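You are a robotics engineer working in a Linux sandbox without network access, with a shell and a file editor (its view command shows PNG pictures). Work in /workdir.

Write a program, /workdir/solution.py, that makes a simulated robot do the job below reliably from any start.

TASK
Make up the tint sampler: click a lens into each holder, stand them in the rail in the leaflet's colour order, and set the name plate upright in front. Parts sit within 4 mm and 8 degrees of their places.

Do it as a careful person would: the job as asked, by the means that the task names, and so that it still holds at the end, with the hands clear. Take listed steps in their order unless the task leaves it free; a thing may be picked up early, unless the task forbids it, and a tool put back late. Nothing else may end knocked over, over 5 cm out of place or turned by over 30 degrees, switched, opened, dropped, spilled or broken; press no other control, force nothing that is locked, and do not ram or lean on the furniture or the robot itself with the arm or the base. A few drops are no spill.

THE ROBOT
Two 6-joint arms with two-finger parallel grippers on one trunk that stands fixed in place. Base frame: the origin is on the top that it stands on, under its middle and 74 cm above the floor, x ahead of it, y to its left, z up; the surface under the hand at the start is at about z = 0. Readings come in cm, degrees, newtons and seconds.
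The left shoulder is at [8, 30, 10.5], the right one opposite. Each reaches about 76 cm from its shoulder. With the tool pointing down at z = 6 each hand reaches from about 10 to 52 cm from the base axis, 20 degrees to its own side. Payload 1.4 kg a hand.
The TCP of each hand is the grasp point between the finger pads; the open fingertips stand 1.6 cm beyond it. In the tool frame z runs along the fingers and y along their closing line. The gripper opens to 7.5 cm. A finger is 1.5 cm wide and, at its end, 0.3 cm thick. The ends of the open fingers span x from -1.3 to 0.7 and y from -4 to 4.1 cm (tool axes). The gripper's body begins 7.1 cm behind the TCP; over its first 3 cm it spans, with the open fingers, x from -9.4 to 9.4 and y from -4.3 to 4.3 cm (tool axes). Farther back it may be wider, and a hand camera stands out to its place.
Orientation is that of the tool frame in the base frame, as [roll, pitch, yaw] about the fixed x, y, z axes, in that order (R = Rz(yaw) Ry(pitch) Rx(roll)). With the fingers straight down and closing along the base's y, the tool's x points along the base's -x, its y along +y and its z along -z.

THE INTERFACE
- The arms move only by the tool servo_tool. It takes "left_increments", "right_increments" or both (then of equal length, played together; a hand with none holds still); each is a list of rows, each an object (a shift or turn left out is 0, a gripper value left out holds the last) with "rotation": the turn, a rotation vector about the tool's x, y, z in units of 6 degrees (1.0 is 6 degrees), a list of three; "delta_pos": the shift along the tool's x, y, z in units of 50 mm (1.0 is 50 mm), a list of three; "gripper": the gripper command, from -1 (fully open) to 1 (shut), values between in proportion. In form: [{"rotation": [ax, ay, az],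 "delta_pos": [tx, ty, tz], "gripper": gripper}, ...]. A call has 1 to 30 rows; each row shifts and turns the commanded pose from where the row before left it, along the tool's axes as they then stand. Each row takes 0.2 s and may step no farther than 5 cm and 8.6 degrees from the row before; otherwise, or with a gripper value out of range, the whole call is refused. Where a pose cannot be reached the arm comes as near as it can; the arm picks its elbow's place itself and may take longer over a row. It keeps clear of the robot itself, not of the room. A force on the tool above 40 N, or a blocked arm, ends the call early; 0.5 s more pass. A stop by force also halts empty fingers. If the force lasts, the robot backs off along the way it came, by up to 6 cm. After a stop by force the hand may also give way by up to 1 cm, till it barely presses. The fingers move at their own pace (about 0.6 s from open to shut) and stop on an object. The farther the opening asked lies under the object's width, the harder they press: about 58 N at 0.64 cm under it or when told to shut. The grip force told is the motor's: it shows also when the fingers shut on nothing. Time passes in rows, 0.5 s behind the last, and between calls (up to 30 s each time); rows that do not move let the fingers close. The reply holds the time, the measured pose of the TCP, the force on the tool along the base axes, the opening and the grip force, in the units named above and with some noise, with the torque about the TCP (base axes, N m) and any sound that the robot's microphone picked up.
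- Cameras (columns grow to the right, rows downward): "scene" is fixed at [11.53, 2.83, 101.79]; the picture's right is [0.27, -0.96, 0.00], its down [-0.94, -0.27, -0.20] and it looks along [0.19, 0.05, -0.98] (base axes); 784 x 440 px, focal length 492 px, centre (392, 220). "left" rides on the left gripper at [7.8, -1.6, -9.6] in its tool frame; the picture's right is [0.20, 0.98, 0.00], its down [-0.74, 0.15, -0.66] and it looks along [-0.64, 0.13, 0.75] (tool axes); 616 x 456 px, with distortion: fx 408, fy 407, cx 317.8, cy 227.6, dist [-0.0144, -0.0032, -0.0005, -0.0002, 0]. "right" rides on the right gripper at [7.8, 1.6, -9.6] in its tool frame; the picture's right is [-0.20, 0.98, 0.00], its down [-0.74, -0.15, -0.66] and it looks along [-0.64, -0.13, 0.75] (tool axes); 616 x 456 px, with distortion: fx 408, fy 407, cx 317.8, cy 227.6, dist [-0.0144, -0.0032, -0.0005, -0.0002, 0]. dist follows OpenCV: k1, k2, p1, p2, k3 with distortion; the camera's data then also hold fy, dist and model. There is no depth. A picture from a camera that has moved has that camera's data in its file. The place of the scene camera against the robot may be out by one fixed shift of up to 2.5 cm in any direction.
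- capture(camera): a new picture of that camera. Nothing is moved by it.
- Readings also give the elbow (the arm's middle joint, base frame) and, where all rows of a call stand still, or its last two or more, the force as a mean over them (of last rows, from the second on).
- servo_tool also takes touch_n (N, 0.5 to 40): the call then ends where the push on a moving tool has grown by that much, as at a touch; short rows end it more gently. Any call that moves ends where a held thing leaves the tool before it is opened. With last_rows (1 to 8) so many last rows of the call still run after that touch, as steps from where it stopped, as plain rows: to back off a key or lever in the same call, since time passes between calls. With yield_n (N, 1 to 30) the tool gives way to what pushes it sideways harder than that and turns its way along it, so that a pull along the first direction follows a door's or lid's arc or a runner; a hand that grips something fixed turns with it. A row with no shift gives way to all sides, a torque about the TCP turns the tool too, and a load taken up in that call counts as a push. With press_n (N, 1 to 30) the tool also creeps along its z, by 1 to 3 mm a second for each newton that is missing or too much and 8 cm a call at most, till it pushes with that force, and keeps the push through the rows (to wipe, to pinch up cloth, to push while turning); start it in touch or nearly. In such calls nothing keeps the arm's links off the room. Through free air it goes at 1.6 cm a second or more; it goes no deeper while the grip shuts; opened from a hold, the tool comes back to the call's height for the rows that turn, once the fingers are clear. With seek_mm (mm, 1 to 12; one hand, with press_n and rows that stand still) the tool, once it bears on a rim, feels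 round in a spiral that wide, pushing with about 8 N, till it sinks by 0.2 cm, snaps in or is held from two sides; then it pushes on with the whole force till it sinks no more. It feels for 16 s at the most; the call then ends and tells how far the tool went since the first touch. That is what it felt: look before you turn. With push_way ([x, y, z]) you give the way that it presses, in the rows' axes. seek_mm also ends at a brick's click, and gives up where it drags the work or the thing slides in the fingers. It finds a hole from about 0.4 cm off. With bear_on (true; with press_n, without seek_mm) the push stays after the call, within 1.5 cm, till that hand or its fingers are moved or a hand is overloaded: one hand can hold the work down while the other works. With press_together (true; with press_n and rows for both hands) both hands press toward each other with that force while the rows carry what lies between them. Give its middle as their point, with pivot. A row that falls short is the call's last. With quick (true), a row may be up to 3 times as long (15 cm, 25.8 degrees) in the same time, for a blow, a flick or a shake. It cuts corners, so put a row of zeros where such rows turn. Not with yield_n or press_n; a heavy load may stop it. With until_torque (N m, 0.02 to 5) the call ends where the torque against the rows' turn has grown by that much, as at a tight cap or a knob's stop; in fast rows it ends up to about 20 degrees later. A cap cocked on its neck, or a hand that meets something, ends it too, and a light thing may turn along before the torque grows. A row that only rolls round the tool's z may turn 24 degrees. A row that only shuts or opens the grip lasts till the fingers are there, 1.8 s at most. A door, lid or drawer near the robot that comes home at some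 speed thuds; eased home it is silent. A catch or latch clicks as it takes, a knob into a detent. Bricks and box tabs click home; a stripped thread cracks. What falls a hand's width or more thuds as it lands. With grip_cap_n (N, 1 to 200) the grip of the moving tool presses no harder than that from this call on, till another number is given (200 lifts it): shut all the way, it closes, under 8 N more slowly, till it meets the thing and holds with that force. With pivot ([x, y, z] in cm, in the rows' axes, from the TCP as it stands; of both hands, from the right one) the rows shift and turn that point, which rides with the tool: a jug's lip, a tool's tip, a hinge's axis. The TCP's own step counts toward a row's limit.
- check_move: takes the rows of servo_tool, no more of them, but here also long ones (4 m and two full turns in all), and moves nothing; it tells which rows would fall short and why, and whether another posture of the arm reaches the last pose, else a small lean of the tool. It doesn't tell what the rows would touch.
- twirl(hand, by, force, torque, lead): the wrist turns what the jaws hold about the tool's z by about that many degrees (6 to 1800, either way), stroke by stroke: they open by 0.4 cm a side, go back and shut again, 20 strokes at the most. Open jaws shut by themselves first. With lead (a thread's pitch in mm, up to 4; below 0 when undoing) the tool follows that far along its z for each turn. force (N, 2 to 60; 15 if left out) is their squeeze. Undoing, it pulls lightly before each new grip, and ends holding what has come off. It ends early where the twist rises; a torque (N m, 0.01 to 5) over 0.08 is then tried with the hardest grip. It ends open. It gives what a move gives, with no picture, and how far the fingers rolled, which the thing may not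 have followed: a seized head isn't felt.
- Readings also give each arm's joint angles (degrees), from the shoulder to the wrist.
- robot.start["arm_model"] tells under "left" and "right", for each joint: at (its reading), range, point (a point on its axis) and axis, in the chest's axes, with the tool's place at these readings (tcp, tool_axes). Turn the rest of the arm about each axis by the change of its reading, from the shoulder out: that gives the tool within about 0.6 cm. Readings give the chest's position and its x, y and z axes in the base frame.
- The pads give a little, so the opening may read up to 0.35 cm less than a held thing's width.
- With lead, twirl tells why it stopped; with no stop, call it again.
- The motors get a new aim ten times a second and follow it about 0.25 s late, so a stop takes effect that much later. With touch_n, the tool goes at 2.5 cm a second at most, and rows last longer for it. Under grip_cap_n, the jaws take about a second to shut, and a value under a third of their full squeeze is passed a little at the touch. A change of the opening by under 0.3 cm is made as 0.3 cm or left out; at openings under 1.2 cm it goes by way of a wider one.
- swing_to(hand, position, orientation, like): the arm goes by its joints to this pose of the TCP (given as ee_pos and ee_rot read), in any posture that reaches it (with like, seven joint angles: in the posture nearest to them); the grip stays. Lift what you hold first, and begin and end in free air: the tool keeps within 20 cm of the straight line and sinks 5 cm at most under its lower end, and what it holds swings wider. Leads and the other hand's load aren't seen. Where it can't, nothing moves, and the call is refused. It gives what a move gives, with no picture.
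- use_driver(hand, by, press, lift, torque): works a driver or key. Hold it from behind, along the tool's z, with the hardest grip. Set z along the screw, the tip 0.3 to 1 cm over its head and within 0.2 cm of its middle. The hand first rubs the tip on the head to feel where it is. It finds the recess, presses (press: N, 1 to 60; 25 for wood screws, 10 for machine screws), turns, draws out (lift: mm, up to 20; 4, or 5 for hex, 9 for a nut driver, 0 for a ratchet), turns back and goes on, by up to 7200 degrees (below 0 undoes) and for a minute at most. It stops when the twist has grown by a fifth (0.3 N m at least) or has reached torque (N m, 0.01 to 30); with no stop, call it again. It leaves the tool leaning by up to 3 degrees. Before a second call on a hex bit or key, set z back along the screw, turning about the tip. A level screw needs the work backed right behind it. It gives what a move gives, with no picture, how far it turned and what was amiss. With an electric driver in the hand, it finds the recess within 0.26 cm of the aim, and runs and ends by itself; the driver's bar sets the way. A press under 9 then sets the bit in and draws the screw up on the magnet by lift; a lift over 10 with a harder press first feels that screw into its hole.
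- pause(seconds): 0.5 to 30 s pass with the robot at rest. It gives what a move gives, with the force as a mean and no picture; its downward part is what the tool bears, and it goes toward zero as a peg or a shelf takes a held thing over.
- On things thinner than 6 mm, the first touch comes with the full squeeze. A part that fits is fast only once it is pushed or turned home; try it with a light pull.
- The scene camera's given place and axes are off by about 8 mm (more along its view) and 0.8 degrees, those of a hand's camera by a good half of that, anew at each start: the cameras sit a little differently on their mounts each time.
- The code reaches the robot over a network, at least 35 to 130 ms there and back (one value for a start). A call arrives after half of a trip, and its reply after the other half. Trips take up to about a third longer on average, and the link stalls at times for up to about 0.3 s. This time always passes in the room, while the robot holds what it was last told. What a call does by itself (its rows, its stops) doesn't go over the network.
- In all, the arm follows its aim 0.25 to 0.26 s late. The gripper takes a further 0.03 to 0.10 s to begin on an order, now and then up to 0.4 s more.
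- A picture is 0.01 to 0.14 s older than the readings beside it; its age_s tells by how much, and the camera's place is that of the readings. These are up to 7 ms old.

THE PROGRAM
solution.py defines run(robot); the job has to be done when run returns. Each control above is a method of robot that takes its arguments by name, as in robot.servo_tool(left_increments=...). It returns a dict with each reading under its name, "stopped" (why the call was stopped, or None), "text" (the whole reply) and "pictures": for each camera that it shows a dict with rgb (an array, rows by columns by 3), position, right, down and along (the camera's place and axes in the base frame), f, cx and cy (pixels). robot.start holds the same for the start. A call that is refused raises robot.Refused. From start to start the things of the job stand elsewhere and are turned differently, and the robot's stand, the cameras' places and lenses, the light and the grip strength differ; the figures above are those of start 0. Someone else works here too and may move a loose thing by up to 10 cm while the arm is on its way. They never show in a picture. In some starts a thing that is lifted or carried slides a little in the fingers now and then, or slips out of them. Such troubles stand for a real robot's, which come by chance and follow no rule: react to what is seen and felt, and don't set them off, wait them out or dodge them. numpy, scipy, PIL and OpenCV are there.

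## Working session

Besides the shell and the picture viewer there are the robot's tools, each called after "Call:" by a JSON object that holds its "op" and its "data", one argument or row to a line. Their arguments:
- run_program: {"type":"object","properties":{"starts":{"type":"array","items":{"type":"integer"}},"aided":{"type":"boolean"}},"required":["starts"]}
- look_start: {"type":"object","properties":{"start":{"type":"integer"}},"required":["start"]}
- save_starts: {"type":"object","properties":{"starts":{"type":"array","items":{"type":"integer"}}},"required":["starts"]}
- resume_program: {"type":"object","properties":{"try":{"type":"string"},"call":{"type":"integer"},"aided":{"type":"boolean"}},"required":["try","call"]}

Start 0 reads:
clock: 0.0
left_ee_pos: [39.71, 29.4, 11.63]
left_ee_rot: [-179.2, -0.3, -179.8]
left_force: [-0.1, 0.3, 0.0]
left_moment: [-0.02, -0.02, 0.02]
left_finger_gap: 7.49
left_grasp_force: 0.0
left_joint angles: [0.5, 24.7, 0.0, 76.4, 79.1, 89.2, 0.7]
left_elbow: [19.02, 29.9, 34.51]
right_ee_pos: [39.82, -29.4, 12.46]
right_ee_rot: [179.4, -0.6, 179.7]
right_force: [0.2, 0.6, -0.4]
right_moment: [0.03, 0.0, 0.0]
right_finger_gap: 7.49
right_grasp_force: 0.0
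right_joint angles: [0.6, 25.4, 0.0, 73.6, 81.6, 89.4, 0.9]
right_elbow: [19.28, -29.89, 34.4]
chest position: [-0.0, -0.02, 10.49]
chest axes: [[1.0, 0.0, 0.0], [0.0, 1.0, 0.0], [0.0, 0.0, 1.0]]
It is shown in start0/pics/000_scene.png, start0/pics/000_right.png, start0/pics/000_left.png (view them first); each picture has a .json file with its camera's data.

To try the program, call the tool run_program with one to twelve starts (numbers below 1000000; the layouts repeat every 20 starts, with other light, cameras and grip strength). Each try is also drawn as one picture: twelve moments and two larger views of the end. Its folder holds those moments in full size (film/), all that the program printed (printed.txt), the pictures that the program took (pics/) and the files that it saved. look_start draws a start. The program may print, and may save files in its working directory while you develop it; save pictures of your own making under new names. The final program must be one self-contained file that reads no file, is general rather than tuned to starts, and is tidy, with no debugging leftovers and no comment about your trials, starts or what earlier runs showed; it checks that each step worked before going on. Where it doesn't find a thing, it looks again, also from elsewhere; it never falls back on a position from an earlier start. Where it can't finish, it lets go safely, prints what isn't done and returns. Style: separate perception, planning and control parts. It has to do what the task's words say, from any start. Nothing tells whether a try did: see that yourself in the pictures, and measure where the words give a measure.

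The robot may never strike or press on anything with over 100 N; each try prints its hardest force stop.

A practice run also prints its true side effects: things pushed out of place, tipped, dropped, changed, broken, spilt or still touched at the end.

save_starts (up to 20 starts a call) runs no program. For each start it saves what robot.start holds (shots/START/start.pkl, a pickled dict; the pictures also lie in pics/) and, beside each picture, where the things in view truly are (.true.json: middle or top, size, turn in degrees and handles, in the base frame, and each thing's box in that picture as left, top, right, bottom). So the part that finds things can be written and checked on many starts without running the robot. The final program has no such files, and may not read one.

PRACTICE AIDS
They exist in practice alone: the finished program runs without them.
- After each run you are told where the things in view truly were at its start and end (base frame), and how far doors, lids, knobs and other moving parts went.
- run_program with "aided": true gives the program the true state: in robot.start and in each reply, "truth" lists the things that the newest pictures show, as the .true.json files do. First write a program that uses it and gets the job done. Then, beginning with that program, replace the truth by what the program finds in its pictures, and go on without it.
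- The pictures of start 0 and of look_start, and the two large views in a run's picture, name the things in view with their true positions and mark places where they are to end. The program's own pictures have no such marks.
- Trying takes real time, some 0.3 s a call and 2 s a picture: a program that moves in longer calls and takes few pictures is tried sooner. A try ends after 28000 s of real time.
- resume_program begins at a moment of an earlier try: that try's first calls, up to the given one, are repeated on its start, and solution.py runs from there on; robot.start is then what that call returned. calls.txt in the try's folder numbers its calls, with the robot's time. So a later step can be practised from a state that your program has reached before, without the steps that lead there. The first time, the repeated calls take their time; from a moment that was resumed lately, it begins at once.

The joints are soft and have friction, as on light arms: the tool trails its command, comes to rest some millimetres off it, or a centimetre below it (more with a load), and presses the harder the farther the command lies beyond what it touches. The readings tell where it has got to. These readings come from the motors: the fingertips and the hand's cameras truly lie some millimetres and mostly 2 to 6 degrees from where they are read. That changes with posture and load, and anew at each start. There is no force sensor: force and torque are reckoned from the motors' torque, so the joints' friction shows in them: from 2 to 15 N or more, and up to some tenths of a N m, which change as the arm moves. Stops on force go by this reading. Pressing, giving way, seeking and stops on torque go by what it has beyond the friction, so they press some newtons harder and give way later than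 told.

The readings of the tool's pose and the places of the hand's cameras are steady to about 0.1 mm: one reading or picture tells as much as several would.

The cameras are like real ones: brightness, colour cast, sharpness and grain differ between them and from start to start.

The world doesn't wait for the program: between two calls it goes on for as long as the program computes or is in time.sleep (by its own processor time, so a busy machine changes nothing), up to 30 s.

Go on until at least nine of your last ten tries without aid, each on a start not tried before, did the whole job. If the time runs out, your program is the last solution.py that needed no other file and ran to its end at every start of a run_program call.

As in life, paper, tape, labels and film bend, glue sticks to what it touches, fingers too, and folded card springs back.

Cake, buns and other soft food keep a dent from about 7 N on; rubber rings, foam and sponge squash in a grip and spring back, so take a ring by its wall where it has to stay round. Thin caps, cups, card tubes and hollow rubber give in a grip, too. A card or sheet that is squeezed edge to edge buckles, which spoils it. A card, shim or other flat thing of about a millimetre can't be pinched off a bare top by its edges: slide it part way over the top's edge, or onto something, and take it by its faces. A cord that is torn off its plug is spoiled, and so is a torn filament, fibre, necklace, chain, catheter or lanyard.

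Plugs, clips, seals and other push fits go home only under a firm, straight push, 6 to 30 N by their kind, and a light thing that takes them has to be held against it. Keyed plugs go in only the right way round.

```bash
cd /workdir; ls -laR . | head -50; for f in start0/pics/*.json; do echo $f; cat $f; echo; done; nproc; free -g; python3 -c "import cv2, numpy, scipy; print(cv2.__version__, numpy.__version__, scipy.__version__)"; pip list 2>/dev/null
```

```text
.:
total 16
drwxr-xr-x  4 agent agent 4096 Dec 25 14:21 .
drwxr-xr-x 22 root  root  4096 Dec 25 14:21 ..
drwxr-xr-x  2 agent agent 4096 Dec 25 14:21 pics
drwxr-xr-x  3 agent agent 4096 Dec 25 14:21 start0

./pics:
total 8
drwxr-xr-x 2 agent agent 4096 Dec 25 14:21 .
drwxr-xr-x 4 agent agent 4096 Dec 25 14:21 ..

./start0:
total 12
drwxr-xr-x 3 agent agent 4096 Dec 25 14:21 .
drwxr-xr-x 4 agent agent 4096 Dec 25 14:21 ..
drwxr-xr-x 2 agent agent 4096 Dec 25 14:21 pics

./start0/pics:
total 1220
drwxr-xr-x 2 agent agent   4096 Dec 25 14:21 .
drwxr-xr-x 3 agent agent   4096 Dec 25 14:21 ..
-rw-r--r-- 1 agent agent    276 Jan  1  1970 000_left.json
-rw-r--r-- 1 agent agent 372870 Jan  1  1970 000_left.png
-rw-r--r-- 1 agent agent    277 Jan  1  1970 000_right.json
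-rw-r--r-- 1 agent agent 349304 Jan  1  1970 000_right.png
-rw-r--r-- 1 agent agent    195 Jan  1  1970 000_scene.json
-rw-r--r-- 1 agent agent 495777 Jan  1  1970 000_scene.png
start0/pics/000_left.json
{"position": [31.94, 27.88, 21.36], "right": [-0.2058, 0.9785, -0.012], "down": [0.7417, 0.1639, 0.6504], "along": [0.6383, 0.1249, -0.7595], "f": 408.0, "cx": 317.8, "cy": 227.6, "fy": 407.0, "dist": [-0.0144, -0.0032, -0.0005, -0.0002, 0], "model": "radial", "age_s": 0.075}
start0/pics/000_right.json
{"position": [32.07, -27.87, 22.22], "right": [0.208, 0.9781, 0.0084], "down": [0.7445, -0.1639, 0.6471], "along": [0.6344, -0.1284, -0.7624], "f": 408.0, "cx": 317.8, "cy": 227.6, "fy": 407.0, "dist": [-0.0144, -0.0032, -0.0005, -0.0002, 0], "model": "radial", "age_s": 0.074}
start0/pics/000_scene.json
{"position": [11.53, 2.83, 101.79], "right": [0.2744, -0.9616, 0.0], "down": [-0.9429, -0.2691, -0.1961], "along": [0.1886, 0.0538, -0.9806], "f": 492.0, "cx": 392.0, "cy": 220.0, "age_s": 0.068}
2
               total        used        free      shared  buff/cache   available
Mem:               3           0           3           0           0           3
Swap:              0           0           0
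4.12.0 2.3.5 1.16.1
```

View /workdir/start0/pics/000_scene.png

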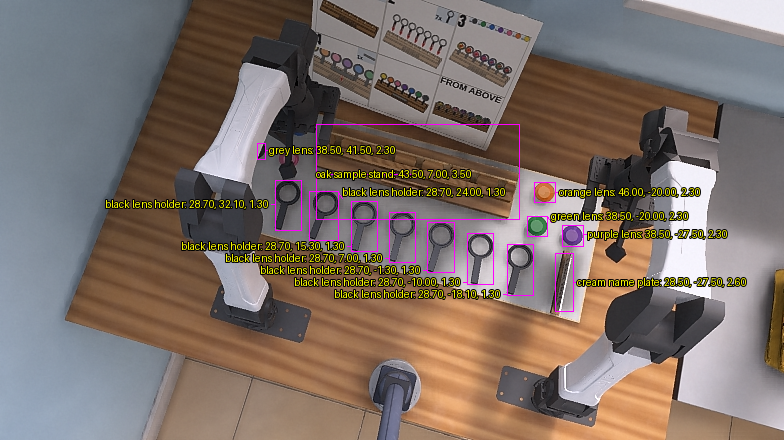

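View /workdir/start0/pics/000_left.png

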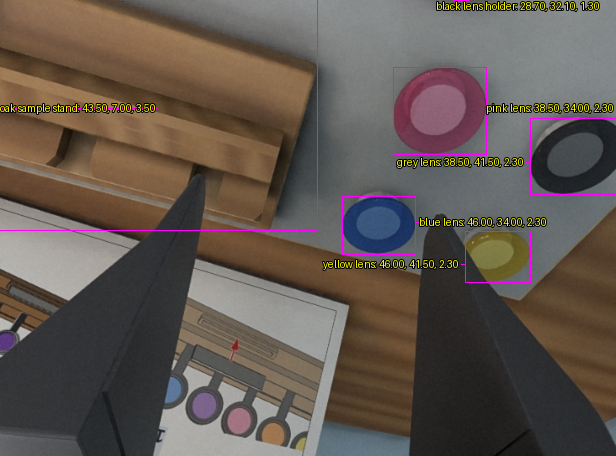

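View /workdir/start0/pics/000_right.png

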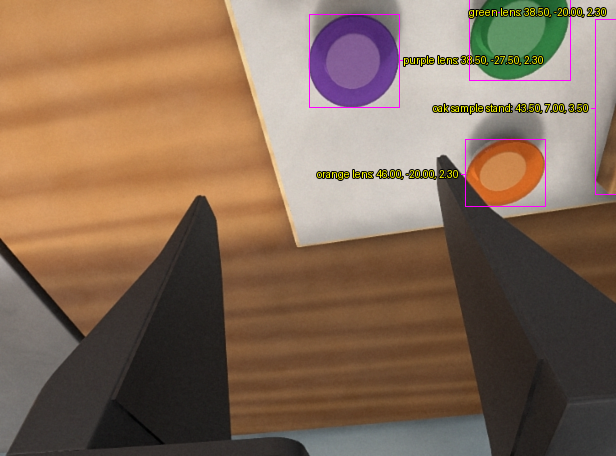

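Call:
{"op": "save_starts", "data": {
  "starts": [0,1,2,3,4,5,6,7,8,9,10,11,12,13,14,15,16,17,18,19]
}}

```text
shots/0: start.pkl, pics/000_scene.true.json, pics/000_right.true.json, pics/000_left.true.json
shots/1: start.pkl, pics/000_scene.true.json, pics/000_right.true.json, pics/000_left.true.json
shots/2: start.pkl, pics/000_scene.true.json, pics/000_right.true.json, pics/000_left.true.json
shots/3: start.pkl, pics/000_scene.true.json, pics/000_right.true.json, pics/000_left.true.json
shots/4: start.pkl, pics/000_scene.true.json, pics/000_right.true.json, pics/000_left.true.json
shots/5: start.pkl, pics/000_scene.true.json, pics/000_right.true.json, pics/000_left.true.json
shots/6: start.pkl, pics/000_scene.true.json, pics/000_right.true.json, pics/000_left.true.json
shots/7: start.pkl, pics/000_scene.true.json, pics/000_right.true.json, pics/000_left.true.json
shots/8: start.pkl, pics/000_scene.true.json, pics/000_right.true.json, pics/000_left.true.json
shots/9: start.pkl, pics/000_scene.true.json, pics/000_right.true.json, pics/000_left.true.json
shots/10: start.pkl, pics/000_scene.true.json, pics/000_right.true.json, pics/000_left.true.json
shots/11: start.pkl, pics/000_scene.true.json, pics/000_right.true.json, pics/000_left.true.json
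shots/12: start.pkl, pics/000_scene.true.json, pics/000_right.true.json, pics/000_left.true.json
shots/13: start.pkl, pics/000_scene.true.json, pics/000_right.true.json, pics/000_left.true.json
shots/14: start.pkl, pics/000_scene.true.json, pics/000_right.true.json, pics/000_left.true.json
shots/15: start.pkl, pics/000_scene.true.json, pics/000_right.true.json, pics/000_left.true.json
shots/16: start.pkl, pics/000_scene.true.json, pics/000_right.true.json, pics/000_left.true.json
shots/17: start.pkl, pics/000_scene.true.json, pics/000_right.true.json, pics/000_left.true.json
shots/18: start.pkl, pics/000_scene.true.json, pics/000_right.true.json, pics/000_left.true.json
shots/19: start.pkl, pics/000_scene.true.json, pics/000_right.true.json, pics/000_left.true.json
```

Call:
{"op": "look_start", "data": {
  "start": 1
}}

```text
clock: 0.0
left_ee_pos: [39.76, 29.41, 11.76]
left_ee_rot: [-179.2, -0.2, -179.8]
left_force: [0.5, 0.1, -0.2]
left_moment: [0.0, 0.04, 0.02]
left_finger_gap: 7.51
left_grasp_force: 0.1
left_joint angles: [0.6, 24.7, 0.0, 76.1, 79.4, 89.2, 0.7]
left_elbow: [19.0, 29.9, 34.5]
right_ee_pos: [39.75, -29.5, 12.5]
right_ee_rot: [179.5, -0.7, 179.6]
right_force: [0.3, -0.3, -0.1]
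right_moment: [0.01, 0.02, -0.01]
right_finger_gap: 7.51
right_grasp_force: 0.0
right_joint angles: [0.5, 25.3, 0.0, 73.7, 81.7, 89.5, 0.9]
right_elbow: [19.29, -29.9, 34.38]
chest position: [0.01, -0.0, 10.49]
chest axes: [[1.0, 0.0, 0.0], [0.0, 1.0, 0.0], [0.0, 0.0, 1.0]]
pictures: runs/002_start1/pics/000_scene.png, runs/002_start1/pics/000_right.png, runs/002_start1/pics/000_left.png
```

```bash
cd /workdir; ls -la shots/0 shots/0/pics; cat shots/0/pics/000_scene.true.json; echo; python3 -c "
import pickle
d=pickle.load(open('shots/0/start.pkl','rb'))
for k,v in d.items():
    if k=='pictures':
        for c,p in v.items():
            print(c,{kk:(vv if kk!='rgb' else vv.shape) for kk,vv in p.items()})
    else: print(k,repr(v))
"
```

```text
shots/0:
total 2676
drwxr-xr-x  3 agent agent    4096 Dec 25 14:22 .
drwxr-xr-x 22 agent agent    4096 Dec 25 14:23 ..
drwxr-xr-x  2 agent agent    4096 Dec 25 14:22 pics
-rw-r--r--  1 agent agent 2725053 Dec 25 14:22 start.pkl

shots/0/pics:
total 1256
drwxr-xr-x 2 agent agent   4096 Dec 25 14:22 .
drwxr-xr-x 3 agent agent   4096 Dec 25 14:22 ..
-rw-r--r-- 1 agent agent    276 Jan  1  1970 000_left.json
-rw-r--r-- 1 agent agent 383198 Jan  1  1970 000_left.png
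-rw-r--r-- 1 agent agent   2335 Jan  1  1970 000_left.true.json
-rw-r--r-- 1 agent agent    277 Jan  1  1970 000_right.json
-rw-r--r-- 1 agent agent 368310 Jan  1  1970 000_right.png
-rw-r--r-- 1 agent agent   2277 Jan  1  1970 000_right.true.json
-rw-r--r-- 1 agent agent    195 Jan  1  1970 000_scene.json
-rw-r--r-- 1 agent agent 498607 Jan  1  1970 000_scene.png
-rw-r--r-- 1 agent agent   2541 Jan  1  1970 000_scene.true.json
{"time_s": 0.0, "things": [{"name": "black lens holder", "centre": [28.7, 32.1, 1.3], "size": [5.3, 10.6, 0.8], "yaw": -87.0, "tilt": 0, "foot_top_z": [0.9, 1.7], "box": [275, 180, 301, 230]}, {"name": "black lens holder", "centre": [28.7, 24.0, 1.3], "size": [5.3, 10.6, 0.8], "yaw": -94.0, "tilt": 0, "foot_top_z": [0.9, 1.7], "box": [309, 191, 338, 240]}, {"name": "black lens holder", "centre": [28.7, 15.3, 1.3], "size": [5.3, 10.6, 0.8], "yaw": -88.0, "tilt": 0, "foot_top_z": [0.9, 1.7], "box": [351, 201, 377, 251]}, {"name": "black lens holder", "centre": [28.7, 7.0, 1.3], "size": [5.3, 10.6, 0.8], "yaw": -90.0, "tilt": 0, "foot_top_z": [0.9, 1.7], "box": [389, 212, 415, 262]}, {"name": "black lens holder", "centre": [28.7, -1.3, 1.3], "size": [5.3, 10.6, 0.8], "yaw": -93.0, "tilt": 0, "foot_top_z": [0.9, 1.7], "box": [427, 222, 454, 272]}, {"name": "black lens holder", "centre": [28.7, -10.0, 1.3], "size": [5.3, 10.6, 0.8], "yaw": -86.0, "tilt": 0, "foot_top_z": [0.9, 1.7], "box": [467, 233, 493, 284]}, {"name": "black lens holder", "centre": [28.7, -18.1, 1.3], "size": [5.3, 10.6, 0.8], "yaw": -92.0, "tilt": 0, "foot_top_z": [0.9, 1.7], "box": [507, 244, 533, 295]}, {"name": "cream name plate", "centre": [28.5, -27.5, 2.6], "size": [12.0, 0.3, 3.4], "yaw": 0.0, "tilt": 0, "foot_top_z": [0.9, 4.3], "box": [555, 253, 573, 311]}, {"name": "yellow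 lens", "centre": [46.0, 41.5, 2.3], "size": [4.2, 4.2, 0.4], "yaw": -90.0, "tilt": 0, "foot_top_z": [2.1, 2.5]}, {"name": "orange lens", "centre": [46.0, -20.0, 2.3], "size": [4.2, 4.2, 0.4], "yaw": -90.0, "tilt": 0, "foot_top_z": [2.1, 2.5], "box": [534, 182, 555, 202]}, {"name": "pink lens", "centre": [38.5, 34.0, 2.3], "size": [4.2, 4.2, 0.4], "yaw": -90.0, "tilt": 0, "foot_top_z": [2.1, 2.5]}, {"name": "purple lens", "centre": [38.5, -27.5, 2.3], "size": [4.2, 4.2, 0.4], "yaw": -90.0, "tilt": 0, "foot_top_z": [2.1, 2.5], "box": [562, 225, 583, 246]}, {"name": "blue lens", "centre": [46.0, 34.0, 2.3], "size": [4.2, 4.2, 0.4], "yaw": -90.0, "tilt": 0, "foot_top_z": [2.1, 2.5]}, {"name": "green lens", "centre": [38.5, -20.0, 2.3], "size": [4.2, 4.2, 0.4], "yaw": -90.0, "tilt": 0, "foot_top_z": [2.1, 2.5], "box": [527, 216, 547, 236]}, {"name": "grey lens", "centre": [38.5, 41.5, 2.3], "size": [4.2, 4.2, 0.4], "yaw": -90.0, "tilt": 0, "foot_top_z": [2.1, 2.5], "box": [257, 143, 265, 159]}, {"name": "oak sample stand", "centre": [43.5, 7.0, 3.5], "size": [42.0, 10.0, 5.3], "yaw": -90.0, "tilt": 0, "foot_top_z": [0.9, 6.2], "box": [316, 124, 519, 219]}]}
stopped None
text 'clock: 0.0\nleft_ee_pos: [39.71, 29.4, 11.63]\nleft_ee_rot: [-179.2, -0.3, -179.8]\nleft_force: [-0.1, 0.3, 0.0]\nleft_moment: [-0.02, -0.02, 0.02]\nleft_finger_gap: 7.49\nleft_grasp_force: 0.0\nleft_joint angles: [0.5, 24.7, 0.0, 76.4, 79.1, 89.2, 0.7]\nleft_elbow: [19.02, 29.9, 34.51]\nright_ee_pos: [39.82, -29.4, 12.46]\nright_ee_rot: [179.4, -0.6, 179.7]\nright_force: [0.2, 0.6, -0.4]\nright_moment: [0.03, 0.0, 0.0]\nright_finger_gap: 7.49\nright_grasp_force: 0.0\nright_joint angles: [0.6, 25.4, 0.0, 73.6, 81.6, 89.4, 0.9]\nright_elbow: [19.28, -29.89, 34.4]\nchest position: [-0.0, -0.02, 10.49]\nchest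 axes: [[1.0, 0.0, 0.0], [0.0, 1.0, 0.0], [0.0, 0.0, 1.0]]'
clock 0.0
left_ee_pos [39.71, 29.4, 11.63]
left_ee_rot [-179.2, -0.3, -179.8]
left_force [-0.1, 0.3, 0.0]
left_moment [-0.02, -0.02, 0.02]
left_finger_gap 7.49
left_grasp_force 0.0
left_joint angles [0.5, 24.7, 0.0, 76.4, 79.1, 89.2, 0.7]
left_elbow [19.02, 29.9, 34.51]
right_ee_pos [39.82, -29.4, 12.46]
right_ee_rot [179.4, -0.6, 179.7]
right_force [0.2, 0.6, -0.4]
right_moment [0.03, 0.0, 0.0]
right_finger_gap 7.49
right_grasp_force 0.0
right_joint angles [0.6, 25.4, 0.0, 73.6, 81.6, 89.4, 0.9]
right_elbow [19.28, -29.89, 34.4]
chest position [-0.0, -0.02, 10.49]
chest axes [[1.0, 0.0, 0.0], [0.0, 1.0, 0.0], [0.0, 0.0, 1.0]]
scene {'position': array([ 11.53,   2.83, 101.79]), 'right': array([ 0.2744, -0.9616,  0.    ]), 'down': array([-0.9429, -0.2691, -0.1961]), 'along': array([ 0.1886,  0.0538, -0.9806]), 'f': 492.0, 'cx': 392.0, 'cy': 220.0, 'age_s': 0.068, 'rgb': (440, 784, 3)}
right {'position': array([ 32.07, -27.87,  22.22]), 'right': array([0.208 , 0.9781, 0.0084]), 'down': array([ 0.7445, -0.1639,  0.6471]), 'along': array([ 0.6344, -0.1284, -0.7624]), 'f': 408.0, 'cx': 317.8, 'cy': 227.6, 'fy': 407.0, 'dist': array([-0.0144, -0.0032, -0.0005, -0.0002,  0.    ]), 'model': 'radial', 'age_s': 0.074, 'rgb': (456, 616, 3)}
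left {'position': array([31.94, 27.88, 21.36]), 'right': array([-0.2058,  0.9785, -0.012 ]), 'down': array([0.7417, 0.1639, 0.6504]), 'along': array([ 0.6383,  0.1249, -0.7595]), 'f': 408.0, 'cx': 317.8, 'cy': 227.6, 'fy': 407.0, 'dist': array([-0.0144, -0.0032, -0.0005, -0.0002,  0.    ]), 'model': 'radial', 'age_s': 0.075, 'rgb': (456, 616, 3)}
arm_model {'left': {'at': [0.54, 24.73, 0.0, 76.43, 79.14, 89.23, 0.73], 'range': [[-148.0, 173.0], [-88.0, 118.0], [0.0, 0.0], [2.0, 175.0], [-88.0, 88.0], [2.0, 178.0], [-118.0, 118.0]], 'point': [[6.0, 30.0, -4.09], [8.0, 29.98, 0.0], [8.0, 29.98, 0.0], [19.04, 29.87, 23.98], [44.24, 29.64, 25.13], [48.15, 29.6, 17.71], [44.18, 29.59, 14.2]], 'axis': [[0.0, 0.0, -1.0], [0.0094, 1.0, 0.0], [0.0, 0.0, 0.0], [0.0094, 1.0, 0.0], [0.0094, 1.0, 0.0], [0.9999, -0.0094, -0.0051], [0.0053, 0.0134, 0.9999]], 'slides': [False, False, False, False, False, False, False], 'tcp': [39.71, 29.4, 1.12], 'tool_axes': [[-1.0, -0.0034, 0.0053], [-0.0034, 0.9999, -0.0134], [-0.0053, -0.0134, -0.9999]]}, 'right': {'at': [0.6, 25.41, 0.0, 73.6, 81.57, 89.38, 0.88], 'range': [[-148.0, 173.0], [-88.0, 118.0], [0.0, 0.0], [2.0, 175.0], [-88.0, 88.0], [2.0, 178.0], [-118.0, 118.0]], 'point': [[6.0, -30.0, -4.09], [8.0, -29.98, 0.0], [8.0, -29.98, 0.0], [19.33, -29.86, 23.85], [44.46, -29.59, 25.94], [48.34, -29.55, 18.5], [44.35, -29.56, 15.01]], 'axis': [[0.0, 0.0, 1.0], [-0.0105, 0.9999, 0.0], [0.0, 0.0, 0.0], [-0.0105, 0.9999, 0.0], [-0.0105, 0.9999, 0.0], [-0.9999, -0.0105, 0.0101], [-0.0102, 0.0107, -0.9999]], 'slides': [False, False, False, False, False, False, False], 'tcp': [39.82, -29.4, 1.96], 'tool_axes': [[-0.9999, 0.0048, 0.0103], [0.0049, 0.9999, 0.0106], [-0.0102, 0.0107, -0.9999]]}}
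```

View /workdir/runs/002_start1/pics/000_scene.png

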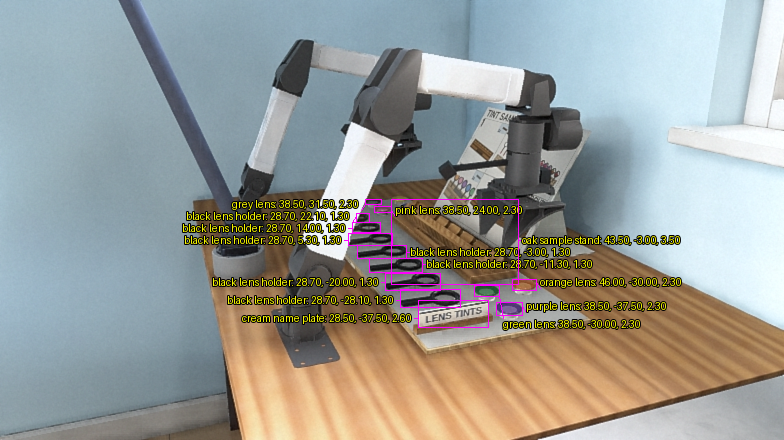

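```bash
cd /workdir; mkdir -p dev; cat > dev/ov.py <<'E'
import json,glob,numpy as np,cv2,pickle
for s in range(20):
    d=pickle.load(open(f'shots/{s}/start.pkl','rb'))
    p=d['pictures']['scene']
    print(s,'cam',p['position'],p['along'],p['f'],p['rgb'].shape, d['left_ee_pos'],d['right_ee_pos'],d['chest position'])
    things={}
    for c in ['scene','left','right']:
        for t in json.load(open(f'shots/{s}/pics/000_{c}.true.json'))['things']:
            things[(t['name'],tuple(t['centre']))]=t
    print('   ',[(k[0].replace('black lens holder','H').replace(' lens',''),k[1][:2],t['yaw']) for k,t in things.items()])
for g in range(0,20,6):
    ims=[cv2.imread(f'shots/{s}/pics/000_scene.png') for s in range(g,min(g+6,20))]
    while len(ims)<6: ims.append(ims[0]*0)
    cv2.imwrite(f'dev/ov{g}.png',np.vstack([np.hstack(ims[i:i+2]) for i in (0,2,4)]))
E
python3 dev/ov.py
```

```text
0 cam [ 11.53   2.83 101.79] [ 0.1886  0.0538 -0.9806] 492.0 (440, 784, 3) [39.71, 29.4, 11.63] [39.82, -29.4, 12.46] [-0.0, -0.02, 10.49]
    [('H', (28.7, 32.1), -87.0), ('H', (28.7, 24.0), -94.0), ('H', (28.7, 15.3), -88.0), ('H', (28.7, 7.0), -90.0), ('H', (28.7, -1.3), -93.0), ('H', (28.7, -10.0), -86.0), ('H', (28.7, -18.1), -92.0), ('cream name plate', (28.5, -27.5), 0.0), ('yellow', (46.0, 41.5), -90.0), ('orange', (46.0, -20.0), -90.0), ('pink', (38.5, 34.0), -90.0), ('purple', (38.5, -27.5), -90.0), ('blue', (46.0, 34.0), -90.0), ('green', (38.5, -20.0), -90.0), ('grey', (38.5, 41.5), -90.0), ('oak sample stand', (43.5, 7.0), -90.0)]
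1 cam [  -9.97 -113.26   45.67] [ 0.3281  0.8985 -0.2915] 604.4 (440, 784, 3) [39.76, 29.41, 11.76] [39.75, -29.5, 12.5] [0.01, -0.0, 10.49]
    [('H', (28.7, 22.1), -87.0), ('H', (28.7, 14.0), -94.0), ('H', (28.7, 5.3), -88.0), ('H', (28.7, -3.0), -90.0), ('H', (28.7, -11.3), -93.0), ('H', (28.7, -20.0), -86.0), ('H', (28.7, -28.1), -92.0), ('cream name plate', (28.5, -37.5), 0.0), ('yellow', (46.0, 31.5), -90.0), ('orange', (46.0, -30.0), -90.0), ('pink', (38.5, 24.0), -90.0), ('purple', (38.5, -37.5), -90.0), ('blue', (46.0, 24.0), -90.0), ('green', (38.5, -30.0), -90.0), ('grey', (38.5, 31.5), -90.0), ('oak sample stand', (43.5, -3.0), -90.0)]
2 cam [ 14.08 -84.19  34.94] [ 0.1729  0.93   -0.3245] 604.4 (440, 784, 3) [39.75, 29.39, 11.71] [39.8, -29.42, 12.48] [-0.01, 0.0, 10.51]
    [('H', (28.7, 22.1), -87.0), ('H', (28.7, 14.0), -94.0), ('H', (28.7, 5.3), -88.0), ('H', (28.7, -3.0), -90.0), ('H', (28.7, -11.3), -93.0), ('H', (28.7, -20.0), -86.0), ('H', (28.7, -28.1), -92.0), ('cream name plate', (28.5, -37.5), 0.0), ('yellow', (46.0, 31.5), -90.0), ('orange', (46.0, -30.0), -90.0), ('pink', (38.5, 24.0), -90.0), ('purple', (38.5, -37.5), -90.0), ('blue', (46.0, 24.0), -90.0), ('green', (38.5, -30.0), -90.0), ('grey', (38.5, 31.5), -90.0), ('oak sample stand', (43.5, -3.0), -90.0)]
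3 cam [-22.45 -67.84 104.55] [ 0.3538  0.5528 -0.7545] 604.4 (440, 784, 3) [39.68, 29.35, 11.01] [39.76, -29.46, 12.4] [-0.01, -0.01, 10.49]
    [('H', (23.7, 27.1), -87.0), ('H', (23.7, 19.0), -94.0), ('H', (23.7, 10.3), -88.0), ('H', (23.7, 2.0), -90.0), ('H', (23.7, -6.3), -93.0), ('H', (23.7, -15.0), -86.0), ('H', (23.7, -23.1), -92.0), ('cream name plate', (23.5, -32.5), 0.0), ('yellow', (41.0, 36.5), -90.0), ('orange', (41.0, -25.0), -90.0), ('pink', (33.5, 29.0), -90.0), ('purple', (33.5, -32.5), -90.0), ('blue', (41.0, 29.0), -90.0), ('green', (33.5, -25.0), -90.0), ('grey', (33.5, 36.5), -90.0), ('tint sampler leaflet', (58.6, 11.5), -93.0)]
4 cam [ -89.79 -167.38   48.86] [ 0.5639  0.8085 -0.1683] 604.4 (440, 784, 3) [39.71, 29.36, 11.7] [39.8, -29.42, 12.43] [0.0, -0.01, 10.48]
    [('H', (28.7, 27.1), -87.0), ('H', (28.7, 19.0), -94.0), ('H', (28.7, 10.3), -88.0), ('H', (28.7, -6.3), -93.0), ('H', (28.7, -15.0), -86.0), ('H', (28.7, -23.1), -92.0), ('cream name plate', (28.5, -32.5), 0.0), ('yellow', (46.0, 36.5), -90.0), ('orange', (46.0, -25.0), -90.0), ('pink', (38.5, 29.0), -90.0), ('purple', (38.5, -32.5), -90.0), ('blue', (46.0, 29.0), -90.0), ('green', (38.5, -25.0), -90.0), ('grey', (38.5, 36.5), -90.0), ('oak sample stand', (43.5, 2.0), -90.0), ('lens sample board', (36.0, 2.0), -90.0)]
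5 cam [  3.72 -87.61  50.07] [ 0.2551  0.8314 -0.4937] 549.3 (440, 784, 3) [39.75, 29.42, 11.75] [39.84, -29.49, 12.53] [0.01, 0.01, 10.49]
    [('H', (23.7, 12.1), -87.0), ('H', (23.7, 4.0), -94.0), ('H', (25.2, -4.3), 91.0), ('H', (23.9, -13.0), 86.0), ('H', (23.7, -21.3), -93.0), ('H', (23.7, -30.0), -86.0), ('H', (23.7, -38.1), -92.0), ('cream name plate', (23.5, -47.5), 0.0), ('yellow', (41.0, 21.5), -90.0), ('orange', (41.0, -40.0), -90.0), ('pink', (33.5, 14.0), -90.0), ('purple', (33.5, -47.5), -90.0), ('blue', (41.0, 14.0), -90.0), ('green', (33.5, -40.0), -90.0), ('grey', (33.5, 21.5), -90.0), ('oak sample stand', (38.5, -13.0), -90.0)]
6 cam [ -68.39 -112.83   81.74] [ 0.5666  0.7075 -0.4225] 604.4 (440, 784, 3) [39.73, 29.5, 11.69] [39.8, -29.39, 12.44] [-0.0, 0.01, 10.5]
    [('H', (23.7, 27.1), -87.0), ('H', (23.7, 19.0), -94.0), ('H', (23.7, 10.3), -88.0), ('H', (23.7, 2.0), -90.0), ('H', (23.7, -6.3), -93.0), ('H', (25.2, -24.7), -117.0), ('cream name plate', (23.5, -32.5), 0.0), ('yellow', (41.0, 36.5), -90.0), ('orange', (41.0, -25.0), -90.0), ('purple', (33.5, -32.5), -90.0), ('blue', (41.0, 29.0), -90.0), ('green', (33.5, -25.0), -90.0), ('grey', (33.5, 36.5), -90.0), ('oak sample stand', (38.5, 2.0), -90.0), ('tint sampler leaflet', (58.0, 6.5), -90.0), ('lens sample board', (31.0, 2.0), -90.0)]
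7 cam [-29.21 -50.03  52.46] [ 0.6325  0.6389 -0.438 ] 604.4 (440, 784, 3) [39.77, 29.34, 11.8] [39.78, -29.42, 12.51] [0.0, -0.01, 10.5]
    [('H', (23.7, 32.1), -87.0), ('H', (23.7, 24.0), -94.0), ('H', (23.7, 15.3), -88.0), ('H', (23.7, 7.0), -90.0), ('H', (23.7, -1.3), -93.0), ('H', (23.7, -10.0), -86.0), ('H', (23.7, -18.1), -92.0), ('cream name plate', (23.5, -27.5), 0.0), ('yellow', (41.0, 41.5), -90.0), ('orange', (41.0, -20.0), -90.0), ('pink', (33.5, 34.0), -90.0), ('purple', (33.5, -27.5), -90.0), ('blue', (41.0, 34.0), -90.0), ('grey', (33.5, 41.5), -90.0), ('oak sample stand', (38.5, 7.0), -90.0), ('tint sampler leaflet', (58.6, 10.5), -91.0)]
8 cam [ -43.47 -132.88   64.84] [ 0.4487  0.8351 -0.3182] 604.4 (440, 784, 3) [39.72, 29.37, 11.71] [39.88, -29.42, 12.43] [0.0, 0.0, 10.49]
    [('H', (28.7, 27.1), -87.0), ('H', (28.7, 19.0), -94.0), ('H', (28.7, 10.3), -88.0), ('H', (28.7, 2.0), -90.0), ('H', (28.7, -6.3), -93.0), ('H', (30.4, -13.9), 94.0), ('H', (28.7, -23.1), -92.0), ('cream name plate', (28.5, -32.5), 0.0), ('yellow', (46.0, 36.5), -90.0), ('orange', (46.0, -25.0), -90.0), ('pink', (38.5, 29.0), -90.0), ('purple', (38.5, -32.5), -90.0), ('blue', (46.0, 29.0), -90.0), ('green', (38.5, -25.0), -90.0), ('grey', (38.5, 36.5), -90.0), ('oak sample stand', (43.5, 2.0), -90.0)]
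9 cam [ -50.46 -105.47  124.44] [ 0.4426  0.5633 -0.6977] 604.4 (440, 784, 3) [39.71, 29.43, 11.57] [39.82, -29.36, 12.45] [0.01, -0.0, 10.51]
    [('H', (23.7, 12.1), -87.0), ('H', (23.7, 4.0), -94.0), ('H', (23.7, -4.7), -88.0), ('H', (23.7, -13.0), -90.0), ('H', (23.8, -20.4), 82.0), ('H', (23.7, -30.0), -86.0), ('H', (23.7, -38.1), -92.0), ('cream name plate', (23.5, -47.5), 0.0), ('yellow', (41.0, 21.5), -90.0), ('orange', (41.0, -40.0), -90.0), ('purple', (33.5, -47.5), -90.0), ('blue', (41.0, 14.0), -90.0), ('green', (33.5, -40.0), -90.0), ('grey', (33.5, 21.5), -90.0), ('oak sample stand', (38.5, -13.0), -90.0), ('lens sample board', (31.0, -13.0), -90.0)]
10 cam [ -81.53 -100.22   78.49] [ 0.6854  0.6097 -0.3982] 604.4 (440, 784, 3) [39.69, 29.36, 11.78] [39.79, -29.46, 12.5] [-0.01, -0.0, 10.51]
    [('H', (28.7, 24.0), 75.0), ('H', (28.7, 14.0), -94.0), ('H', (28.7, 5.3), -88.0), ('H', (28.7, -3.0), -90.0), ('H', (28.7, -11.3), -93.0), ('H', (28.7, -20.0), -86.0), ('H', (28.7, -28.1), -92.0), ('cream name plate', (28.5, -37.5), 0.0), ('yellow', (46.0, 31.5), -90.0), ('orange', (46.0, -30.0), -90.0), ('pink', (38.5, 24.0), -90.0), ('purple', (38.5, -37.5), -90.0), ('blue', (46.0, 24.0), -90.0), ('green', (38.5, -30.0), -90.0), ('grey', (38.5, 31.5), -90.0), ('oak sample stand', (43.5, -3.0), -90.0)]
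11 cam [-57.15 -81.63  56.12] [ 0.6754  0.6495 -0.3493] 604.4 (440, 784, 3) [39.75, 29.41, 11.71] [39.85, -29.44, 12.42] [-0.01, 0.0, 10.49]
    [('H', (23.7, 22.1), -87.0), ('H', (23.7, 14.0), -94.0), ('H', (23.7, 5.3), -88.0), ('H', (23.7, -3.0), -90.0), ('H', (23.7, -11.3), -93.0), ('H', (23.7, -28.1), -92.0), ('cream name plate', (23.5, -37.5), 0.0), ('yellow', (41.0, 31.5), -90.0), ('orange', (41.0, -30.0), -90.0), ('purple', (33.5, -37.5), -90.0), ('blue', (41.0, 24.0), -90.0), ('green', (33.5, -30.0), -90.0), ('grey', (33.5, 31.5), -90.0), ('oak sample stand', (38.5, -3.0), -90.0), ('lens sample board', (31.0, -3.0), -90.0), ('tint sampler leaflet', (60.3, 4.6), -91.0)]
12 cam [-16.83 -74.02  42.19] [ 0.532   0.7511 -0.391 ] 604.4 (440, 784, 3) [39.82, 29.33, 11.74] [39.8, -29.41, 12.52] [-0.02, 0.01, 10.51]
    [('H', (27.5, 18.2), 117.0), ('H', (28.7, 9.0), -94.0), ('H', (28.7, -8.0), -90.0), ('H', (28.7, -16.3), -93.0), ('H', (28.7, -25.0), -86.0), ('H', (28.7, -33.1), -92.0), ('cream name plate', (28.5, -42.5), 0.0), ('yellow', (46.0, 26.5), -90.0), ('orange', (46.0, -35.0), -90.0), ('pink', (38.5, 19.0), -90.0), ('purple', (38.5, -42.5), -90.0), ('blue', (46.0, 19.0), -90.0), ('green', (38.5, -35.0), -90.0), ('grey', (38.5, 26.5), -90.0), ('oak sample stand', (43.5, -8.0), -90.0), ('lens sample board', (36.0, -8.0), -90.0)]
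13 cam [ 6.48  8.3  99.53] [ 0.2135 -0.1484 -0.9656] 460.4 (440, 784, 3) [39.72, 29.46, 11.9] [39.77, -29.45, 12.5] [0.01, 0.01, 10.5]
    [('H', (28.7, 22.1), -87.0), ('H', (28.7, 14.0), -94.0), ('H', (28.7, 5.3), -88.0), ('H', (28.7, -3.0), -90.0), ('H', (28.7, -11.3), -93.0), ('H', (28.7, -20.0), -86.0), ('H', (28.7, -28.1), -92.0), ('cream name plate', (28.5, -37.5), 0.0), ('yellow', (46.0, 31.5), -90.0), ('orange', (46.0, -30.0), -90.0), ('pink', (38.5, 24.0), -90.0), ('purple', (38.5, -37.5), -90.0), ('blue', (46.0, 24.0), -90.0), ('green', (38.5, -30.0), -90.0), ('grey', (38.5, 31.5), -90.0), ('oak sample stand', (43.5, -3.0), -90.0)]
14 cam [ -3.24 -80.05  46.54] [ 0.3858  0.8071 -0.4468] 586.4 (440, 784, 3) [39.74, 29.4, 12.96] [39.55, -29.4, 12.83] [-0.01, -0.02, 10.49]
    [('H', (28.7, 9.0), -94.0), ('H', (28.7, 0.3), -88.0), ('H', (28.7, -8.0), -90.0), ('H', (28.7, -16.3), -93.0), ('H', (28.7, -25.0), -86.0), ('H', (28.7, -33.1), -92.0), ('cream name plate', (28.5, -42.5), 0.0), ('yellow', (46.0, 26.5), -90.0), ('orange', (46.0, -35.0), -90.0), ('pink', (38.5, 19.0), -90.0), ('purple', (38.5, -42.5), -90.0), ('blue', (46.0, 19.0), -90.0), ('green', (38.5, -35.0), -90.0), ('grey', (38.5, 26.5), -90.0), ('oak sample stand', (43.5, -8.0), -90.0), ('lens sample board', (36.0, -8.0), -90.0)]
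15 cam [ 4.3  12.43 99.45] [ 0.1638 -0.1616 -0.9732] 478.0 (440, 784, 3) [39.75, 29.35, 11.76] [39.83, -29.44, 12.5] [0.01, 0.0, 10.51]
    [('H', (23.7, 22.1), -87.0), ('H', (23.7, 14.0), -94.0), ('H', (23.7, 5.3), -88.0), ('H', (23.7, -3.0), -90.0), ('H', (23.7, -11.3), -93.0), ('H', (23.7, -20.0), -86.0), ('H', (23.7, -28.1), -92.0), ('cream name plate', (23.5, -37.5), 0.0), ('yellow', (41.0, 31.5), -90.0), ('orange', (41.0, -30.0), -90.0), ('pink', (33.5, 24.0), -90.0), ('purple', (33.5, -37.5), -90.0), ('blue', (41.0, 24.0), -90.0), ('green', (33.5, -30.0), -90.0), ('grey', (33.5, 31.5), -90.0), ('oak sample stand', (38.5, -3.0), -90.0)]
16 cam [ -76.49 -103.04   83.69] [ 0.6517  0.6235 -0.4318] 604.4 (440, 784, 3) [39.46, 29.47, 11.79] [39.77, -29.47, 12.47] [-0.03, -0.0, 10.5]
    [('H', (28.7, 22.1), -87.0), ('H', (28.7, 14.0), -94.0), ('H', (28.7, 5.3), -88.0), ('H', (28.7, -3.0), -90.0), ('H', (28.7, -11.3), -93.0), ('H', (28.7, -20.0), -86.0), ('H', (28.7, -28.1), -92.0), ('cream name plate', (28.5, -37.5), 0.0), ('yellow', (46.0, 31.5), -90.0), ('orange', (46.0, -30.0), -90.0), ('pink', (38.5, 24.0), -90.0), ('purple', (38.5, -37.5), -90.0), ('blue', (46.0, 24.0), -90.0), ('green', (38.5, -30.0), -90.0), ('grey', (38.5, 31.5), -90.0), ('oak sample stand', (43.5, -3.0), -90.0)]
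17 cam [ -85.71 -165.53   71.39] [ 0.5639  0.7776 -0.2783] 604.4 (440, 784, 3) [39.75, 29.39, 11.62] [39.75, -29.38, 12.48] [0.01, -0.02, 10.51]
    [('H', (30.7, 28.3), 122.0), ('H', (28.7, 19.0), -94.0), ('H', (28.7, 10.3), -88.0), ('H', (28.7, -6.3), -93.0), ('H', (28.7, -15.0), -86.0), ('H', (28.7, -23.1), -92.0), ('cream name plate', (28.5, -32.5), 0.0), ('yellow', (46.0, 36.5), -90.0), ('orange', (46.0, -25.0), -90.0), ('pink', (38.5, 29.0), -90.0), ('purple', (38.5, -32.5), -90.0), ('blue', (46.0, 29.0), -90.0), ('green', (38.5, -25.0), -90.0), ('grey', (38.5, 36.5), -90.0), ('oak sample stand', (43.5, 2.0), -90.0), ('lens sample board', (36.0, 2.0), -90.0)]
18 cam [ -26.   -104.28   66.58] [ 0.4112  0.788  -0.4582] 604.4 (440, 784, 3) [39.72, 29.43, 12.41] [39.79, -29.47, 12.48] [0.0, -0.0, 10.49]
    [('H', (23.7, 17.1), -87.0), ('H', (23.7, 9.0), -94.0), ('H', (23.7, 0.3), -88.0), ('H', (23.7, -8.0), -90.0), ('H', (23.7, -16.3), -93.0), ('H', (23.7, -25.0), -86.0), ('H', (23.7, -33.1), -92.0), ('cream name plate', (23.5, -42.5), 0.0), ('yellow', (41.0, 26.5), -90.0), ('orange', (41.0, -35.0), -90.0), ('purple', (33.5, -42.5), -90.0), ('blue', (41.0, 19.0), -90.0), ('green', (33.5, -35.0), -90.0), ('grey', (33.5, 26.5), -90.0), ('oak sample stand', (38.5, -8.0), -90.0), ('lens sample board', (31.0, -8.0), -90.0)]
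19 cam [ -31.06 -106.97   40.8 ] [ 0.4838  0.8401 -0.2453] 604.4 (440, 784, 3) [39.73, 29.36, 11.77] [39.74, -29.44, 12.52] [-0.0, 0.01, 10.5]
    [('H', (23.7, 22.1), -87.0), ('H', (23.7, 14.0), -94.0), ('H', (23.7, 5.3), -88.0), ('H', (23.7, -11.3), -93.0), ('H', (23.7, -20.0), -86.0), ('H', (23.7, -28.1), -92.0), ('cream name plate', (23.5, -37.5), 0.0), ('yellow', (41.0, 31.5), -90.0), ('orange', (41.0, -30.0), -90.0), ('purple', (33.5, -37.5), -90.0), ('blue', (41.0, 24.0), -90.0), ('green', (33.5, -30.0), -90.0), ('grey', (33.5, 31.5), -90.0), ('tint sampler leaflet', (58.4, -9.4), -92.0), ('oak sample stand', (38.5, -3.0), -90.0), ('lens sample board', (31.0, -3.0), -90.0)]
```

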